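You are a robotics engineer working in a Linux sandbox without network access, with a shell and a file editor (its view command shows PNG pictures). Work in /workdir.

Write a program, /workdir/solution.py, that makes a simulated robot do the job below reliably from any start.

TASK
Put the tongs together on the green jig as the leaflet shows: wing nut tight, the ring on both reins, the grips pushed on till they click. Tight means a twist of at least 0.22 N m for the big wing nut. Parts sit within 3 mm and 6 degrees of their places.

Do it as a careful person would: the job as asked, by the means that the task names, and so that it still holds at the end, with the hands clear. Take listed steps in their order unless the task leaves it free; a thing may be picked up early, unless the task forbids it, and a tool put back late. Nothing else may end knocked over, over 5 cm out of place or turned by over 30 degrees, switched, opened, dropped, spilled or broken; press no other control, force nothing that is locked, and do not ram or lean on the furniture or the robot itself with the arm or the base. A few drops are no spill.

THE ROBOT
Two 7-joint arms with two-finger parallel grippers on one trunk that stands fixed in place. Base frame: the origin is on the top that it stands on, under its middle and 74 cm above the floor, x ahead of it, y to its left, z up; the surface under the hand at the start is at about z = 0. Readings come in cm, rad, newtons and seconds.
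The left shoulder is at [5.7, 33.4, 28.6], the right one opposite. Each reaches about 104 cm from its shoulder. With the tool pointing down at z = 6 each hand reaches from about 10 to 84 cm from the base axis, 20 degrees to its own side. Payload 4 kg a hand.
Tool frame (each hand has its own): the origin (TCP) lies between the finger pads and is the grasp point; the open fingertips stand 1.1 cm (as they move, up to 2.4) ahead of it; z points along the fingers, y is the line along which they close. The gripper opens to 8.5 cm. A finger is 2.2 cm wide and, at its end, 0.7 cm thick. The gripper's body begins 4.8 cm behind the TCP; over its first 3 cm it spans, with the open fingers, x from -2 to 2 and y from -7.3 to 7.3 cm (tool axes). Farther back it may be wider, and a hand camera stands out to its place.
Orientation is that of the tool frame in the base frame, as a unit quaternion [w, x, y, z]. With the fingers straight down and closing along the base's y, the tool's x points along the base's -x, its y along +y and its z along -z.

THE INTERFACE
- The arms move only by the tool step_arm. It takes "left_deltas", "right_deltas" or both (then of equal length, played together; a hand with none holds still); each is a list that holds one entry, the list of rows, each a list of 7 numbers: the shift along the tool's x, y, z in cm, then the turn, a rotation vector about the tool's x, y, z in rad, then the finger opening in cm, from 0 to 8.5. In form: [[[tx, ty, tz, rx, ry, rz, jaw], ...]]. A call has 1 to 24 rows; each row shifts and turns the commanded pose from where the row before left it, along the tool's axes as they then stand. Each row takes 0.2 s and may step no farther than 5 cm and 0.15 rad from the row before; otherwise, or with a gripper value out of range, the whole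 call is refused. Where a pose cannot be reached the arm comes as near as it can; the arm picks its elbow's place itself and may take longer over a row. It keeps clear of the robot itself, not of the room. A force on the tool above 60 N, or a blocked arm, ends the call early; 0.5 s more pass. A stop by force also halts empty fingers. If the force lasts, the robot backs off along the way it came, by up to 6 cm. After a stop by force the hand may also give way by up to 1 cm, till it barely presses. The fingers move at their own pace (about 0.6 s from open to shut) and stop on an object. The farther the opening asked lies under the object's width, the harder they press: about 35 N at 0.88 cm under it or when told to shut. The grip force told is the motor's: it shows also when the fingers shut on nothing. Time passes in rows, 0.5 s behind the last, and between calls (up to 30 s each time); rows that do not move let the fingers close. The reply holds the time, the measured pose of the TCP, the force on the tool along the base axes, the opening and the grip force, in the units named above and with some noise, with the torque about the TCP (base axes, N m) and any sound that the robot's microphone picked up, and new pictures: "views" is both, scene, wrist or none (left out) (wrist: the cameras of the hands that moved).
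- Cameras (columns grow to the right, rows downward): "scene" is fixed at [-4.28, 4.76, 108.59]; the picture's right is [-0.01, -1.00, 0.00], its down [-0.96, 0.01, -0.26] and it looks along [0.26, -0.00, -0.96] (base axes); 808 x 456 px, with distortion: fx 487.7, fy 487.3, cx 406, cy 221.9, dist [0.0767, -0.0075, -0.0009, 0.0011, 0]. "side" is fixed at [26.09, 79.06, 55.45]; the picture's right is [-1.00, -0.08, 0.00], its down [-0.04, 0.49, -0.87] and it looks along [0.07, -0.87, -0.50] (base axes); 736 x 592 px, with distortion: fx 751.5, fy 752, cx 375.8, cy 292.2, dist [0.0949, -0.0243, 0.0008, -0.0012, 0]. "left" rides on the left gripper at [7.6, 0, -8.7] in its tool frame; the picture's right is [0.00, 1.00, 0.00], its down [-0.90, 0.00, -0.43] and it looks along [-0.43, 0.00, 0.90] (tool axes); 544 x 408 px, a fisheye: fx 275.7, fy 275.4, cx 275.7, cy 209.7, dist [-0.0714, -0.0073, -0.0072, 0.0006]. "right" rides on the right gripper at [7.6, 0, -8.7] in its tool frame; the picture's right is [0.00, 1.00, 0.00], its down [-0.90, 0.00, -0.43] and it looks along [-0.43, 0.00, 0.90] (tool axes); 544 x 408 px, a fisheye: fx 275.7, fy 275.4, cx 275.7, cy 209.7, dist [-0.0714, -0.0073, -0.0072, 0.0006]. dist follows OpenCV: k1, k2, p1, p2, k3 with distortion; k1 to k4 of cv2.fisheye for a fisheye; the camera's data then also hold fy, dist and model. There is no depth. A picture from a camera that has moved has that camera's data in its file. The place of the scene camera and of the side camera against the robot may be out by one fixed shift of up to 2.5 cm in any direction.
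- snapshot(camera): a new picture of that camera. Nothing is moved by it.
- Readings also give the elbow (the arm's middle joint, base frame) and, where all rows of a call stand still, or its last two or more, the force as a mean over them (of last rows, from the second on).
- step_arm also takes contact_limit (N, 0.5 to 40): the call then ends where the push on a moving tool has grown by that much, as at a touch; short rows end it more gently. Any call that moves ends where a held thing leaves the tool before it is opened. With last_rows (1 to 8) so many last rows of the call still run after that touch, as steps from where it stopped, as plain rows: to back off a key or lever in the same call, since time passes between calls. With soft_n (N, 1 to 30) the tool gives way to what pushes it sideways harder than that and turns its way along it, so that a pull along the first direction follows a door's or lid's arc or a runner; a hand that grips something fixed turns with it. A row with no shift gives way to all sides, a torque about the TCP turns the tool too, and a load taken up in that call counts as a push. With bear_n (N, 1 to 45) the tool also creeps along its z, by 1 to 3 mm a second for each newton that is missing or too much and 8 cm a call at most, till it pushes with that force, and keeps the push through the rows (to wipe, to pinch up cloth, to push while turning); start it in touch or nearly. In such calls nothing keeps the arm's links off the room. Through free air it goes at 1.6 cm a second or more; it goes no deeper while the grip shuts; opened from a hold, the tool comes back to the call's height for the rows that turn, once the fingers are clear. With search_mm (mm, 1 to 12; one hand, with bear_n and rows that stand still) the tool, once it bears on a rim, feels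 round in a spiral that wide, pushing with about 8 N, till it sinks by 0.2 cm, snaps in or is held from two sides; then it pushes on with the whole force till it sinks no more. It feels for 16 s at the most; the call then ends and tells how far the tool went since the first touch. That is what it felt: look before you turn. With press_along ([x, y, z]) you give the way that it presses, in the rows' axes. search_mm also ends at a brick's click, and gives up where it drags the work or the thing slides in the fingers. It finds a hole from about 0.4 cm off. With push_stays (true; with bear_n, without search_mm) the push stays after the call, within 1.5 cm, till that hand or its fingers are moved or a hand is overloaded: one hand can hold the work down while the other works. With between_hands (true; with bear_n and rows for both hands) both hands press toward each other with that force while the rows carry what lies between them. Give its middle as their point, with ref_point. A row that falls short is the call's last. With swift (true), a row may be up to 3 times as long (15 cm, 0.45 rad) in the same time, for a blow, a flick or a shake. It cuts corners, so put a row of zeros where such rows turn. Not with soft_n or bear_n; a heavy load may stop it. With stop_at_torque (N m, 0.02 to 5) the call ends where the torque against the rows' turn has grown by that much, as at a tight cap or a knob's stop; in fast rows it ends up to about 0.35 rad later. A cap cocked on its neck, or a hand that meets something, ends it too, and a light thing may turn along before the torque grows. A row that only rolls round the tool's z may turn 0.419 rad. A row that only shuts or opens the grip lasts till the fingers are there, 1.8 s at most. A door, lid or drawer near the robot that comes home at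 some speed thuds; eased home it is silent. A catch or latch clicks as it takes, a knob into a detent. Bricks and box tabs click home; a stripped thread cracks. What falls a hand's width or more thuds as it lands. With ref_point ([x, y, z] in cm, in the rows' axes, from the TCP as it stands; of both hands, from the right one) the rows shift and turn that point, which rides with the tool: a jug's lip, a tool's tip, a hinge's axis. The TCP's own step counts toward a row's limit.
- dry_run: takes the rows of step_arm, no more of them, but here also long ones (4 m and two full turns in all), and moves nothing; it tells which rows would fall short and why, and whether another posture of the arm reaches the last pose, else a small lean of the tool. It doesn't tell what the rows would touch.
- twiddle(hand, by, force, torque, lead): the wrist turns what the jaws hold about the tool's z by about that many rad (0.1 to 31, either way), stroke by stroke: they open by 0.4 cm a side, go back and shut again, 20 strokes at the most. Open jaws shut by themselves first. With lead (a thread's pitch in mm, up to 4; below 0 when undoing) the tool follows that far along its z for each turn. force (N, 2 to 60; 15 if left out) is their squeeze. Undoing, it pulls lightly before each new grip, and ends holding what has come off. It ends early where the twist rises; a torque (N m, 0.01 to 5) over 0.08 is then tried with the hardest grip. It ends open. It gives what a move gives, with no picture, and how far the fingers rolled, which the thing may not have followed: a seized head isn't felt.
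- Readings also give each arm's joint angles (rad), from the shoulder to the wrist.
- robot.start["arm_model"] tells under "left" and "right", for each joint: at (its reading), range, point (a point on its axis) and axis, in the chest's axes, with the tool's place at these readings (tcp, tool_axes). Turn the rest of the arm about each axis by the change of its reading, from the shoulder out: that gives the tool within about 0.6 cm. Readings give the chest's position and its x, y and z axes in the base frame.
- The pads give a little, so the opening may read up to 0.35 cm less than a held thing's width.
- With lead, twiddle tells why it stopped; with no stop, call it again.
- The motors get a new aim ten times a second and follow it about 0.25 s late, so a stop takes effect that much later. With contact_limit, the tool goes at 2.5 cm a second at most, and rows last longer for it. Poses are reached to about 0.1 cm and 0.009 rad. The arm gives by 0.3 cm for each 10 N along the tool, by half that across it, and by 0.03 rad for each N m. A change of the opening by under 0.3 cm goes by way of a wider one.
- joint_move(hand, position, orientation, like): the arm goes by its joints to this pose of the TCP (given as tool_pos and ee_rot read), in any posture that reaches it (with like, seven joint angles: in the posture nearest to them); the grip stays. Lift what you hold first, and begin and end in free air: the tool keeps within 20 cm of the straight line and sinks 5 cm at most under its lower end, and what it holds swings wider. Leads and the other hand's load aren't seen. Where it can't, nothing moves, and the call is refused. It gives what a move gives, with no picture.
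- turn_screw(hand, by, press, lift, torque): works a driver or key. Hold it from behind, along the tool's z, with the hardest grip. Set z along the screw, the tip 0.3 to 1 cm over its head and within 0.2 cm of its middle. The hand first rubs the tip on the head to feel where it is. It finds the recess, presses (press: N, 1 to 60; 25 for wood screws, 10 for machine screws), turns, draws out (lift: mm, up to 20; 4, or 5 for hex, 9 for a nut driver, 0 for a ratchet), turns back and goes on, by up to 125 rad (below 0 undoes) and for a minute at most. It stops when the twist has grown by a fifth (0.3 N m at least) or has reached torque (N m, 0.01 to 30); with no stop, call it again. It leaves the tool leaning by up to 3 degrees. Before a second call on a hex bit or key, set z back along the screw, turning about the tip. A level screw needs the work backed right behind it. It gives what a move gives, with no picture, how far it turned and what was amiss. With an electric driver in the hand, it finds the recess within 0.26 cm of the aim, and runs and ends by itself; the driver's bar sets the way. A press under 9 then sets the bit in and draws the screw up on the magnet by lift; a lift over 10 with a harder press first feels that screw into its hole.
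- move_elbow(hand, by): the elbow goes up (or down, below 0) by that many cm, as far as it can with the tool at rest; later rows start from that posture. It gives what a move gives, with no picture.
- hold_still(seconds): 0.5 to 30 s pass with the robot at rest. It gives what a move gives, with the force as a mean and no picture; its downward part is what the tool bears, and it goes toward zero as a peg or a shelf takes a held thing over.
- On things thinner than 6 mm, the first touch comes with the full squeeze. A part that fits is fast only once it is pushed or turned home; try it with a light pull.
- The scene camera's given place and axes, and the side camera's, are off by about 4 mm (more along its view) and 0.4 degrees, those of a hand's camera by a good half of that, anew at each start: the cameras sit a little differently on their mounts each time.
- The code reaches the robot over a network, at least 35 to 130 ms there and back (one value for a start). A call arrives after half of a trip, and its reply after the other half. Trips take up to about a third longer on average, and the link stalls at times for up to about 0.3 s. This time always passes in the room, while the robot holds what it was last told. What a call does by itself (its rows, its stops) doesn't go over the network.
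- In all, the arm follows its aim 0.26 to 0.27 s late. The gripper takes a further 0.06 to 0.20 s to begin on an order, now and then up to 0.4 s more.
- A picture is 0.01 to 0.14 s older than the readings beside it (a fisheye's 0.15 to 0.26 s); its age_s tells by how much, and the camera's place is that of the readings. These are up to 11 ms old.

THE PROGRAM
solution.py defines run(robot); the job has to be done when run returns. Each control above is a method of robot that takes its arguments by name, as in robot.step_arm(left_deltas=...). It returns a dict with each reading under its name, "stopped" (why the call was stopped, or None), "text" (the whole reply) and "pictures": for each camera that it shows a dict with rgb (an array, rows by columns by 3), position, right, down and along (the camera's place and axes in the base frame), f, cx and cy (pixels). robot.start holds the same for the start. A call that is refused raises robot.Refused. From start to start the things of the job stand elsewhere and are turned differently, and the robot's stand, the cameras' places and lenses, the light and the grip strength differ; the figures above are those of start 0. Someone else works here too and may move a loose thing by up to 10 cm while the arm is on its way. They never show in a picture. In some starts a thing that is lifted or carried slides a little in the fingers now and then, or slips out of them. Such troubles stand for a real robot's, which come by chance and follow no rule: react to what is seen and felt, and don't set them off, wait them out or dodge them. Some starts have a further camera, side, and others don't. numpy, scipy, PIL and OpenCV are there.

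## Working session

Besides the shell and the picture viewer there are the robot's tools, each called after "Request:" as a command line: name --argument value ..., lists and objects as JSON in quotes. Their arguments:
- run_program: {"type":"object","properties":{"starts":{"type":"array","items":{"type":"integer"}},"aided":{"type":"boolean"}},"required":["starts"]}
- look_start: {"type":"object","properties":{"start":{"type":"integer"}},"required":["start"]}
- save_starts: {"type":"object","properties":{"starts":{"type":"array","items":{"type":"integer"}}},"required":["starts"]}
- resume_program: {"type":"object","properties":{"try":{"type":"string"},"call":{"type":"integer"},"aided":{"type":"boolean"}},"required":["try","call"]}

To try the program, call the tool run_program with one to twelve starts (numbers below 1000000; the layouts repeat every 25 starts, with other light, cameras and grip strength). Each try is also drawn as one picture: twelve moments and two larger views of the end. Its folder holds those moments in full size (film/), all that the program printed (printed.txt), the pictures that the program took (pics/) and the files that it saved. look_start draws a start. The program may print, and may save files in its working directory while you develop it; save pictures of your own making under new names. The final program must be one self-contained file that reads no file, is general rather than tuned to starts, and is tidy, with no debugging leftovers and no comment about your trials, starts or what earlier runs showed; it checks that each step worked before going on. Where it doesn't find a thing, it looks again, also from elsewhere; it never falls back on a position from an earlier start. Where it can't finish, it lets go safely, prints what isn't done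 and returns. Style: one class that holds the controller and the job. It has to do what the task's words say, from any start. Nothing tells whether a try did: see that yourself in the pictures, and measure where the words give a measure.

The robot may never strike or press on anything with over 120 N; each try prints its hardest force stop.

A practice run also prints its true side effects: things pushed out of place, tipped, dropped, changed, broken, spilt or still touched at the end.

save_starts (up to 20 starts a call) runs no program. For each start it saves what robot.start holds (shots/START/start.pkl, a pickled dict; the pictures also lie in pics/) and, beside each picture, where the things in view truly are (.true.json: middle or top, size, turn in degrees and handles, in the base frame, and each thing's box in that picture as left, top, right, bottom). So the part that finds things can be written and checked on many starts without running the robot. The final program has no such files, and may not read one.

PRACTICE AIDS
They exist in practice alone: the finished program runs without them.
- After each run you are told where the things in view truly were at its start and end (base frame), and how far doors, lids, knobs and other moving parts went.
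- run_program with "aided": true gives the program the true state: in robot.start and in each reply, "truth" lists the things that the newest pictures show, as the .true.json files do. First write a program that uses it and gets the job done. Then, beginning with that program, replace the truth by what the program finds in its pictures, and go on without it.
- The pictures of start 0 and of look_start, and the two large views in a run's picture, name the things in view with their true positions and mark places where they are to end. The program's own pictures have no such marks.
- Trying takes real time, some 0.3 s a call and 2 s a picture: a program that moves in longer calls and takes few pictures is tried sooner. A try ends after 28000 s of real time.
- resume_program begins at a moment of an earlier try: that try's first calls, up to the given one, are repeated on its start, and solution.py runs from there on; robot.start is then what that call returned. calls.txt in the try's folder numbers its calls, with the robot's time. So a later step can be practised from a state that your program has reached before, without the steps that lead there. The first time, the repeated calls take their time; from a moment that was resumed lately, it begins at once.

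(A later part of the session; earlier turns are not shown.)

```bash
cd /workdir; ls; wc -l src/*; cat dev/build.sh; cat src/a_head.py src/a_tables.py
```

```text
__pycache__
dev
pics
runs
shots
solution.py
src
start0
  346 src/a_head.py
   73 src/a_tables.py
  191 src/b_arm.py
  230 src/c_see.py
  104 src/d_plan.py
  222 src/e_job.py
    1 src/order
 1167 total
#!/bin/bash
# build.sh [final] | [RUN CALL [experiment.py]] | [- - experiment.py]
cd /workdir/src; cat $(cat order) > ../solution.py
if [ "$1" != final ]; then
  echo; echo "_RESUME = '$1', '$2'" >> ../solution.py; cat ../dev/debug.py >> ../solution.py; [ -n "$3" ] && cat "$3" >> ../solution.py
fi
python3 -m py_compile ../solution.py && wc -l ../solution.py
"""Put the tongs together on the green jig.

Lengths are in cm, angles in rad, forces in N. Poses are 4 x 4 matrices. The jig's frame has its origin
on the table under the bolt's pocket and its x axis along the reins.
"""
from functools import lru_cache
from itertools import chain, islice, product
from types import SimpleNamespace as Record

import cv2
import numpy as np
from numpy.linalg import inv, norm
from scipy.ndimage import distance_transform_edt
from scipy.optimize import least_squares
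from scipy.spatial import ConvexHull
from scipy.spatial.transform import Rotation

PI = np.pi
DEGREE = PI / 180
UP = np.array([0.0, 0.0, 1.0])
FLIP = np.diag([-1.0, 1.0, -1.0, 1.0])

# Mean and spread of log(red / green), log(green / blue) and log(brightness), relative to the table.
COLOURS = {
    "table": ((0.0, 0.0, -0.1), (0.035, 0.06, 0.3)),
    "green": ((-0.58, -0.1, -0.45), (0.12, 0.08, 0.42)),
    "brown": ((0.13, 0.05, -0.5), (0.045, 0.08, 0.3)),
    "orange": ((0.29, 0.26, -0.35), (0.08, 0.13, 0.35)),
    "brass": ((0.08, 0.58, -0.3), (0.07, 0.24, 0.45)),
    "steel": ((-0.13, -0.27, -0.1), (0.05, 0.09, 0.4)),
    "black": ((-0.11, -0.26, -0.95), (0.07, 0.11, 0.33)),
    "paper": ((-0.14, -0.23, 0.4), (0.03, 0.05, 0.22)),
}


# ---------------------------------------------------------------------------------------------- geometry

def pose(position=(0, 0, 0), turn=(0, 0, 0)):
    """A pose from a position and a rotation vector."""
    matrix = np.eye(4)
    matrix[:3, :3] = cv2.Rodrigues(np.array(turn, float))[0]
    matrix[:3, 3] = position
    return matrix


def level(position, yaw=0.0):
    return pose(position, yaw * UP)


def raised(frame, height):
    return pose(height * UP) @ frame


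def moved(frame, points):
    return points @ frame[:3, :3].T + frame[:3, 3]


def turn_of(frame):
    return Rotation.from_matrix(frame[:3, :3]).as_rotvec()


def apart(first, second):
    """The distance and the angle between two poses."""
    return norm(first[:3, 3] - second[:3, 3]), norm(turn_of(inv(first) @ second))


def box(x0, x1, y0, y1, z0, z1):
    return np.array(list(product((x0, x1), (y0, y1), (z0, z1))), float)


def lathe(profile, at=(0, 0), sides=20):
    """Corners of an upright turned body; the profile lists heights and radii (across the flats)."""
    angles = (np.arange(sides) + 0.5) * 2 * PI / sides
    unit = np.c_[np.cos(angles), np.sin(angles)] / np.cos(PI / sides)
    return np.array([[*(at + radius * way), height] for height, radius in profile for way in unit])


def rod(*sections, sides=8):
    """Corners of a bar that runs along x through sections (x, y, z, radius)."""
    return np.vstack([lathe([(x, radius)], (y, z), sides)[:, [2, 0, 1]] for x, y, z, radius in sections])


def extruded(section, half, axis):
    return np.vstack([np.insert(np.array(section, float), axis, side, axis=1) for side in (-half, half)])


def shape(pieces, spacing=0.3, yaws=(0, 2 * PI), cell=0.25):
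    """A thing made of convex pieces (corners, colour), with points along its edges.

    A piece of colour "any" is traced by its edges alone; one without a colour only takes up room.
    The thing is looked for on a grid of this cell size, within this range of yaws.
    """
    solids, edges, colours = [], [], []
    for corners, colour in pieces:
        hull = ConvexHull(corners)
        low, high = corners.min(0), corners.max(0)
        planes = np.vstack([hull.equations, np.c_[np.eye(3), -high], np.c_[-np.eye(3), low]])
        solids.append(Record(planes=np.unique(planes.round(5), axis=0), colour=colour,
                             centre=(low + high) / 2, radius=norm(high - low) / 2))
        for face, corner in product(range(len(hull.simplices)), range(3)):
            other = hull.neighbors[face, corner]
            normals = hull.equations[[face, other], :3]
            if other > face and normals[0] @ normals[1] < 0.9995:
                a, b = corners[np.delete(hull.simplices[face], corner)]
                count = int(norm(b - a) / spacing) + 1
                edges += [[a + (b - a) * (k + 0.5) / count, (b - a) / count, *normals] for k in range(count)]
                colours += [colour or ""] * count
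    edges = np.array(edges)
    return Record(solids=solids, points=edges[:, 0], steps=edges[:, 1], normals=edges[:, 2:],
                  colours=np.array(colours), radius=norm(edges[:, 0], axis=1).max(),
                  low=edges[:, 0].min(0), high=edges[:, 0].max(0), yaws=yaws, cell=cell)


def fingertip(opening):
    """How far the fingertips stand ahead of the TCP."""
    return 1.1 + 0.92 * (np.sqrt(5.715 ** 2 - (opening / 2 - 0.49) ** 2) - 4.3)


@lru_cache(None)
def hand_shape(opening):
    gap, end = opening / 2, fingertip(opening)
    pad = [(gap, end), (gap + 0.7, end), (gap + 1.0, end - 0.8), (gap + 1.0, end - 3.8), (gap, end - 3.8)]
    swing = 0.6 - np.arcsin((gap - 0.49) / 5.715)
    y, z = 3.06 + 3.17 * np.cos(swing), -8.35 + 3.17 * np.sin(swing)
    links = [(gap + 0.1, end - 4.1), (gap + 0.8, end - 3.7), (gap + 2.8, end - 4.4), (gap + 3.1, end - 5.2),
             (y + 0.7, z + 0.3), (y + 0.5, z - 0.6), (3.0, -9.2), (0.6, -8.0)]
    pieces = [extruded(section, half, 0) * (1, side, 1)
              for section, half in ((pad, 1.1), (links, 1.95)) for side in (-1, 1)]
    pieces += [box(-2, 2, -3.6, 3.6, -9, -4.9), lathe([(-6.2, 2.0), (-8.0, 3.8), (-11.0, 4.5), (-31.0, 4.6)], sides=8),
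               box(4, 9.8, -1.7, 1.7, -12.5, -7.4), box(-7, -3, -2, 2, -14, -8.5), box(3, 8.4, -4.7, 4.7, -16, -12.5)]
    return shape([(corners, None) for corners in pieces], spacing=0.5)


def tong_half(side):
    rein = [(1.3, -0.55, -0.55, 0.45), (2.7, -1.1, -0.38, 0.56), (4.9, -1.73, 0, 0.55), (8.3, -2.32, 0, 0.5),
            (19.75, -2.32, 0, 0.44)]
    pieces = [(lathe([(-0.97, 1.65), (-0.13, 1.65)]), "steel"), (lathe([(-0.97, 0.55), (-0.13, 0.55)]), "any"),
              (box(-7.45, -2.2, 0.21, 1.0, -0.97, 0.97), "steel"), (box(-2.4, -1, 0.21, 1.0, -0.97, -0.13), None),
              (rod((19.7, -2.32, 0, 0.33), (23.3, -2.32, 0, 0.31), (23.8, -2.32, 0, 0.15)), "steel")]
    pieces += [(rod(a, b), "steel") for a, b in zip(rein, rein[1:])]
    return shape([(corners * (1, side, side), colour) for corners, colour in pieces], cell=0.35)


def washer(radius, colour):
    return shape([(lathe([(0, radius), (0.23, radius)]), colour), (lathe([(0, 0.54), (0.23, 0.54)]), "any")],
                 yaws=(0, 0))


WING = extruded([(0.7, 0.25), (1.1, 0.2), (1.75, 0.75), (2.3, 1.5), (2.25, 1.9), (1.9, 2.15), (1.55, 2.0),
                 (0.7, 0.85)], 0.17, 1)
RING = extruded([(y * a, z * b) for y, z in ((3.3, 0.5), (3.15, 0.85), (2.8, 1.0))
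                 for a, b in product((-1, 1), repeat=2)], 0.7, 0)
GRIP = shape([(rod((-3.05, 0, 0, 0.88), (-2.5, 0, 0, 1.1), (3.8, 0, 0, 1.1), (4.25, 0, 0, 0.85)), "orange"),
              (rod((-4.25, 0, 0, 0.9), (-3.05, 0, 0, 0.9), sides=20), "brass")])
SHAPES = {
    "leaflet": shape([(extruded([(-9.65, 0), (-9.3, 0), (9.65, 26.1), (9.65, 26.5)], 21, 0), "paper"),
                      (extruded([(-9.0, 0), (9.65, 0), (9.65, 25.7)], 21, 0), None)],
                     spacing=1.0, yaws=(-0.75 * PI, -0.25 * PI), cell=0.6),
    "jig": shape([(box(-4.95, 15.97, -4.95, 4.95, 0, 0.65), "green"), (box(-2, 2, -2, 2, 0.65, 3.36), "green"),
                  (box(-2, 2, -2, 2, 3.36, 3.85), "steel"), (box(-0.97, 0.97, -0.97, 0.97, 3.8, 3.86), "any"),
                  (box(12.55, 14.5, -3.66, 3.66, 0.65, 4.48), "green")]
                 + [(box(12.55, 14.5, y - 0.4, y + 0.4, 4.4, 5.6), None) for y in (-3.2, -1.4, 1.4, 3.2)]
                 + [(lathe([(0.65, 0.58), (1.15, 0.58)], at, 6), "any") for at in product((-3.7, 10), (-3.82, 3.82))],
                 spacing=0.4, cell=0.5),
    "rest": shape([(box(-12.5, 12.5, -6, 6, 0, 0.6), None)]
                  + [(box(x - 0.8, x + 0.8, -6, 6, 0.6, top), None) for x, top in ((-11.4, 1.6), (4.1, 2.1), (11.4, 2.1))],
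                  spacing=0.5),
    "peg board": shape([(box(-5.5, 5.5, -2.5, 2.5, 0, 0.8), "brown")]
                       + [(lathe([(0.8, 0.7), (2.2, 0.7)], (x, 0), 8), None) for x in (-3, 3)], yaws=(0, PI)),
    "bolt": shape([(box(-0.85, 0.85, -0.85, 0.85, 0, 0.68), "black"),
                   (lathe([(0.68, 0.49), (4.15, 0.49), (4.3, 0.38)], sides=16), "steel")], spacing=0.2, yaws=(0, PI / 2)),
    "lower half": tong_half(1),
    "upper half": tong_half(-1),
    "brass washer": washer(1.3, "brass"),
    "steel washer": washer(1.17, "steel"),
    "wing nut": shape([(lathe([(0, 0.9), (1.0, 0.86)]), "steel"), (lathe([(0.9, 0.5), (1.01, 0.5)]), "any"),
                       (WING, "steel"), (WING * (-1, 1, 1), "steel")], spacing=0.2, yaws=(0, PI)),
    "ring": shape([(RING, "black")], yaws=(0, PI)),
    "first grip": GRIP,
    "second grip": GRIP,
}
TRUNK = shape([(corners, None) for corners in (
    lathe([(0, 4.7), (6.3, 4.7), (9, 3)], sides=12), box(-10, 7.2, -2.4, 2.4, 8.7, 10.4),
    np.vstack([box(-1, 3, -2, 2, 9, 10), box(-22, -18, -2, 2, 69, 70)]))], spacing=0.8)


def gap_between(first, first_pose, second, second_pose, enough):
    """The distance between two things, up to `enough`; below zero where they overlap."""
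    gap = enough
    for a, b, relative in ((first, second, inv(second_pose) @ first_pose),
                           (second, first, inv(first_pose) @ second_pose)):
        points = moved(relative, a.points)
        points = points[((points > b.low - gap) & (points < b.high + gap)).all(1)]
        for solid in b.solids if len(points) else ():
            near = points[((points - solid.centre) ** 2).sum(1) < (solid.radius + gap) ** 2]
            if len(near):
                gap = min(gap, (near @ solid.planes[:, :3].T + solid.planes[:, 3]).max(1).min())
    return gap


def clearance(thing, frame, others):
    """The least distance from a thing to others (shape, pose, margin), less their margins."""
    return min(gap_between(thing, frame, other, place, margin + 3) - margin for other, place, margin in others)


def lowest(thing, frame):
    return (thing.points @ frame[2, :3]).min() + frame[2, 3]


def overhang(tool):
    """A cost for a hand that reaches out over the side of the worktop, where there may be a wall."""
    return max(np.abs(moved(tool, hand_shape(8.5).points)[:, 1]).max() - 54, 0) / 2


def hidden(points, eye, things):
    """Which points are hidden from the eye by things (shape, pose, margin)."""
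    result = np.zeros(len(points), bool)
    for thing, frame, margin in things:
        local, lens = moved(inv(frame), points), moved(inv(frame), eye)
        ways = lens - local
        lengths = (ways ** 2).sum(1)
        for solid in thing.solids:
            normals, offsets = solid.planes[:, :3], solid.planes[:, 3] - margin
            if (normals @ lens + offsets).max() < 0:
                continue
            offset = local - solid.centre
            along = np.clip(-(offset * ways).sum(1) / lengths, 0, 1)
            near = ((offset + along[:, None] * ways) ** 2).sum(1) < (solid.radius + 2 * abs(margin)) ** 2
            near = np.flatnonzero(near & ~result)
            slope = ways[near] @ normals.T + 1e-9
            cross = -(local[near] @ normals.T + offsets) / slope
            result[near] = (np.where(slope < 0, cross, 0).max(1, initial=0)
                            < np.where(slope > 0, cross, 1).min(1, initial=1))
    return result


def plan_view(thing, frame, count=110):
    """Points (position, colour, weight) that a thing covers from above, and points just beside it."""
    cell, size = thing.cell / 2, int(thing.radius / thing.cell) * 2 + 14
    grid = np.stack(np.meshgrid(*[np.arange(-size, size + 1) * cell] * 2), -1)
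    top, bottom = np.full(grid.shape[:2], -99.0), np.full(grid.shape[:2], 99.0)
    colours = np.full(grid.shape[:2], "", "U8")
    for solid in (solid for solid in thing.solids if solid.colour):
        normals = solid.planes[:, :3] @ frame[:3, :3].T + 1e-7 * UP
        heights = -(grid @ normals[:, :2].T + solid.planes[:, 3]) / normals[:, 2]
        high, low = heights[..., normals[:, 2] > 0].min(-1), heights[..., normals[:, 2] < 0].max(-1)
        over = (low < high) & (high > top - 1e-3)
        top[over], colours[over] = high[over], solid.colour
        bottom = np.where(low < high, np.minimum(bottom, low), bottom)
    away, nearest = distance_transform_edt(top == -99, return_indices=True)
    samples, random = [], np.random.default_rng(0)
    areas = {colour: np.sum(colours == colour) for colour in COLOURS if colour in colours}
    for colour, area in areas.items():
        share = np.sqrt(area) / np.sqrt(list(areas.values())).sum()
        beside = (away >= 4) & (away <= 7) & (colours[tuple(nearest)] == colour)
        for region, heights, sign in ((colours == colour, top, 1), (beside, ((top + bottom) / 2)[tuple(nearest)], -1)):
            region &= heights < 10
            spots = random.permutation(np.c_[grid[region], heights[region]])[:int(count * share) + 1]
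            samples += [(spot, colour, sign * share / len(spots)) for spot in spots]
    return samples


# ---------------------------------------------------------------------------------------------- pictures

def project(view, points, camera=None):
    """Pixel positions of points; those out of the lens's field land far outside the picture."""
    local = moved(inv(view.camera if camera is None else camera), points)
    x, y, z = local[..., 0], local[..., 1], local[..., 2]
    off_axis = np.hypot(x, y) + 1e-9
    angle = np.arctan2(off_axis, z)
    if view.fisheye:
        scale = angle * np.polyval([*view.lens[::-1], 1], angle ** 2) / off_axis
        x, y = x * scale, y * scale
    else:
        k1, k2, p1, p2, k3 = view.lens
        x, y = x / np.maximum(z, 0.1), y / np.maximum(z, 0.1)
        square = x * x + y * y
        scale = np.polyval([k3, k2, k1, 1], square)
        x, y = (x * scale + 2 * p1 * x * y + p2 * (square + 2 * x * x),
                y * scale + p1 * (square + 2 * y * y) + 2 * p2 * x * y)
    return np.where(angle[..., None] < 1.1, np.stack([x, y], -1) * view.focal + view.centre, -999.0)


def in_picture(view, pixels):
    inside = ((pixels > 4) & (pixels < np.array(view.rgb.shape[1::-1]) - 5)).all(-1)
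    return inside & (norm(pixels - view.centre, axis=-1) < (255 if view.fisheye else np.inf))


def lookup(image, pixels):
    return cv2.remap(image, pixels.astype(np.float32), None, cv2.INTER_LINEAR)


def colour_shares(rgb, table):
    """For each colour, how likely each pixel is to show it, given the colour of the table."""
    logs = np.log(cv2.GaussianBlur(rgb, (0, 0), 0.6) + 4) - np.log(table + 4)
    tones = np.dstack([logs[..., 0] - logs[..., 1], logs[..., 1] - logs[..., 2], logs.mean(2)])
    odds = {colour: ((1 + (((tones - mean) / spread) ** 2).sum(2) / 8) ** -5.5 / np.prod(spread)).astype(np.float32)
            for colour, (mean, spread) in COLOURS.items()}
    odds["table"] *= 3
    total = sum(odds.values())
    shares = {colour: value / total for colour, value in odds.items()}
    shares["steel"], shares["paper"] = (shares["steel"] + shares["paper"] + 0.5 * shares["black"],
                                        shares["paper"] + 0.5 * shares["steel"])
    return shares


def trace(view, thing, frame, others, reach):
    """Match the visible edges of a thing with edges in the picture, up to `reach` pixels away."""
    eye = view.camera[:3, 3]
    facing = np.einsum("ijk,ik->ij", thing.normals, moved(inv(frame), eye) - thing.points) > 0
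    sharp = (thing.normals[:, 0] * thing.normals[:, 1]).sum(1) < 0.5
    outline = facing[:, 0] != facing[:, 1]
    index = np.flatnonzero((outline | (facing.all(1) & sharp)) & (thing.colours != ""))
    points = moved(frame, thing.points[index])
    seen = in_picture(view, project(view, points)) & ~hidden(points, eye, [(thing, frame, -0.04), *others])
    expected, index = len(index), index[seen]
    if len(index) < 8:
        return None
    local = thing.points[index]
    pixels, ahead, out = (project(view, moved(frame, local + step))
                          for step in (0, thing.steps[index], 0.05 * thing.normals[index].sum(1)))
    length = norm(ahead - pixels, axis=1) + 1e-9
    across = (ahead - pixels)[:, ::-1] * (1, -1) / length[:, None]
    across *= np.where(((out - pixels) * across).sum(1) < 0, -1, 1)[:, None]
    offsets = np.arange(-reach - 2, reach + 2.1, 0.5)
    lines = pixels[:, None] + offsets[:, None] * across[:, None]
    tones, share = lookup(view.tones, lines), np.zeros(lines.shape[:2])
    for colour in set(thing.colours[index]) & set(COLOURS):
        chosen = thing.colours[index] == colour
        share[chosen] = lookup(view.shares[colour], lines[chosen])
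    slope = 0.4 * norm(tones[:, 4:] - tones[:, :-4], axis=2) / (tones[..., 0].mean(1, keepdims=True) + 20)
    before, strength, after = slope[:, 1:-3], slope[:, 2:-2], slope[:, 3:-1]
    contrast = (share[:, :-8] + share[:, 1:-7] - share[:, 7:-1] - share[:, 8:]) / 2
    peaks = strength * (strength >= np.maximum(before, after))
    merit = np.sqrt(peaks) * (0.6 + np.maximum(contrast, -0.3)) * np.exp(-0.5 * (offsets[4:-4] / reach) ** 2)
    best = np.arange(len(index)), merit.argmax(1)
    bend = np.maximum(2 * strength[best] - before[best] - after[best], 1e-6)
    shift = offsets[4:-4][best[1]] + np.clip(0.25 * (after[best] - before[best]) / bend, -0.25, 0.25)
    weight = np.minimum(length / 3, 1)
    clear = np.clip((peaks[best] - 0.04) / 0.16, 0, 1)
    rim = weight * outline[index] * np.isin(thing.colours[index], list(COLOURS))
    return Record(points=local, pixels=pixels + shift[:, None] * across, across=across, weight=np.sqrt(weight) * clear,
                  support=np.average(np.sqrt(clear) * np.exp(-0.5 * shift ** 2), weights=weight),
                  contrast=contrast[:, len(offsets) // 2 - 4] @ rim / (rim.sum() + 1e-9), seen=len(index) / expected)


def holds(point, angles, width, depth, cost=0.0, mounts=True):
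    """Ways to grip a part at a point, closing along these angles, the fingertips `depth` past the point.

    A hold that `mounts` is good enough to put the part in its seat; the others only serve to move it.
    """
    return [Record(point=np.array(point), across=np.array([np.cos(angle), np.sin(angle), 0]), width=width,
                   depth=depth, opening=round(width + margin, 1), cost=cost + extra, mounts=mounts)
            for angle in np.multiply(angles, DEGREE) for margin, extra in ((1.5, 0), (0.8, 0.7))]


def part(seat, entry, ways, rests=0.0, yaws=1, beyond=0.3, force=4.0, feel=False, drop=0.0, holder=None):
    """A part: its seat in the jig's frame, the way back from there to where it enters, and how it goes in.

    It fits at so many `yaws`, is pushed `beyond` the seat till it meets `force`, may have to `feel` for its
    hole, and may be let go `drop` above its seat. It lies ready at the height `rests`, on its `holder`.
    """
    return Record(seat=np.array(seat, float), entry=np.array(entry, float), holds=ways, rests=rests, yaws=yaws,
                  beyond=beyond, force=force, feel=feel, drop=drop, holder=holder)


def rein_holds(side):
    return (holds((4.3, 1.56 * side, 0), [90 + 16 * side], 1.16, 0.9)
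            + holds((6.6, 2.03 * side, 0), [90 + 10 * side], 1.1, 0.9, 0.8)
            + holds((9.5, 2.32 * side, 0), [90], 1.0, 0.35, 2.5))


AROUND = range(0, 180, 30)
GRIP_HOLDS = [hold for along in (0, -1.2, 1.6) for depth in (0.75, 0.25)
              for hold in holds((along, 0, 0), [90], 2.2, depth, 0.5 * abs(along) + 2 * (0.75 - depth))]
PARTS = {
    "bolt": part((0, 0, 3.38), (0, 0, 1.8), holds((0, 0, 2.4), AROUND, 0.96, 1.0), yaws=4, feel=True),
    "lower half": part((0, 0, 5.08), (0, 0, 4.8), rein_holds(-1), rests=2.58, feel=True),
    "brass washer": part((0, 0, 4.95), (0, 0, 3.9), holds((0, 0, 0.12), AROUND, 2.6, 0.42),
                         rests=2.2, yaws=12, force=3, feel=True, drop=1.2, holder="peg board"),
    "upper half": part((0, 0, 5.08), (0, 0, 3.8), rein_holds(1), rests=2.58, feel=True),
    "steel washer": part((0, 0, 6.05), (0, 0, 2.8), holds((0, 0, 0.12), AROUND, 2.34, 0.42),
                         rests=2.2, yaws=12, force=3, feel=True, drop=1.2, holder="peg board"),
    "wing nut": part((0, 0, 7.2), (0, 0, 1.7), holds((0, 0, 0.6), [90], 1.75, 0.45)
                     + holds((0, 0, 1.6), [0], 4.6, 0.8, 1.0, mounts=False)
                     + [hold for end in (-1.8, 1.8) for hold in holds((end, 0, 1.6), [90], 0.34, 0.6, 1.5, False)],
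                     yaws=12, force=3),
    "ring": part((17.1, 0, 5.08), (8.6, 0, 0), holds((0, 0, 0), [90], 6.6, 0.65) + holds((0, 0, 0), [90], 6.6, 0.15, 1.5)
                 + [hold for end in (0, -2, 2) for hold in holds((0, end, 0.6), [0], 1.4, 0.7, abs(end) / 2, False)],
                 rests=1.0, yaws=2, beyond=0, force=8),
    "first grip": part((24.08, 2.32, 5.08), (5, 0, 0), GRIP_HOLDS, rests=1.1, beyond=0.25, force=14),
    "second grip": part((24.08, -2.32, 5.08), (5, 0, 0), GRIP_HOLDS, rests=1.1, beyond=0.25, force=14),
}
ON_REST = {"lower half": pose((-6.4, -2.2, 2.58)), "upper half": pose((-6.4, 2.2, 2.58))}
TOPPLED = {"bolt": [(0, 96 * DEGREE, 0)], "wing nut": [(PI / 2, 0, 0)], "ring": [(0, PI / 2, 0)]}
NUT_DOWN = 6.3
NUT_TORQUE = 0.45
NUDGES = [(0, 0), (0, 0), (0.15, 0), (-0.15, 0), (0, 0.15), (0, -0.15), (0.2, 0.2), (-0.2, -0.2)]

WORKTOP = np.array([(4.0, -64.0), (76.0, 56.0)])
CAMERA_PLACE = np.array([7.6, 0, -8.65])
SAFE_HEIGHT = 10.0
TILTS = np.array([0, -15, 15, -30, 30, -45, 45, -60, 60]) * DEGREE

# How well a thing's edges and colours must match a picture.
PLAUSIBLE, LIKELY, CERTAIN = 0.42, 0.52, 0.64
UNSEEN = Record(pose=np.eye(4), quality=0.0, seen=0.0)

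# Expected spreads of a pose: shifts along, and turns about, the axes x, y and z.
FIXED = (0, 0, 0, 0, 0, 0)
ON_TABLE = (1.0, 1.0, 0, 0, 0, 0.3)
ANYHOW = (1.0, 1.0, 0.3, 0.1, 0.1, 0.3)
IN_SEAT = (0.3, 0.3, 0.1, 0.03, 0.03, 0.05)
CLAMPED = (0.1, 0.1, 0, 0, 0, 0.02)
IN_HAND = (0, 0.02, 0.3, 0.005, 0.08, 0.02)
HAND_MOUNT = (0.3, 0.3, 0.3, 0.006, 0.006, 0.006)
SCENE_MOUNT = (1.5, 1.5, 1.5, 0.004, 0.004, 0.004)
```

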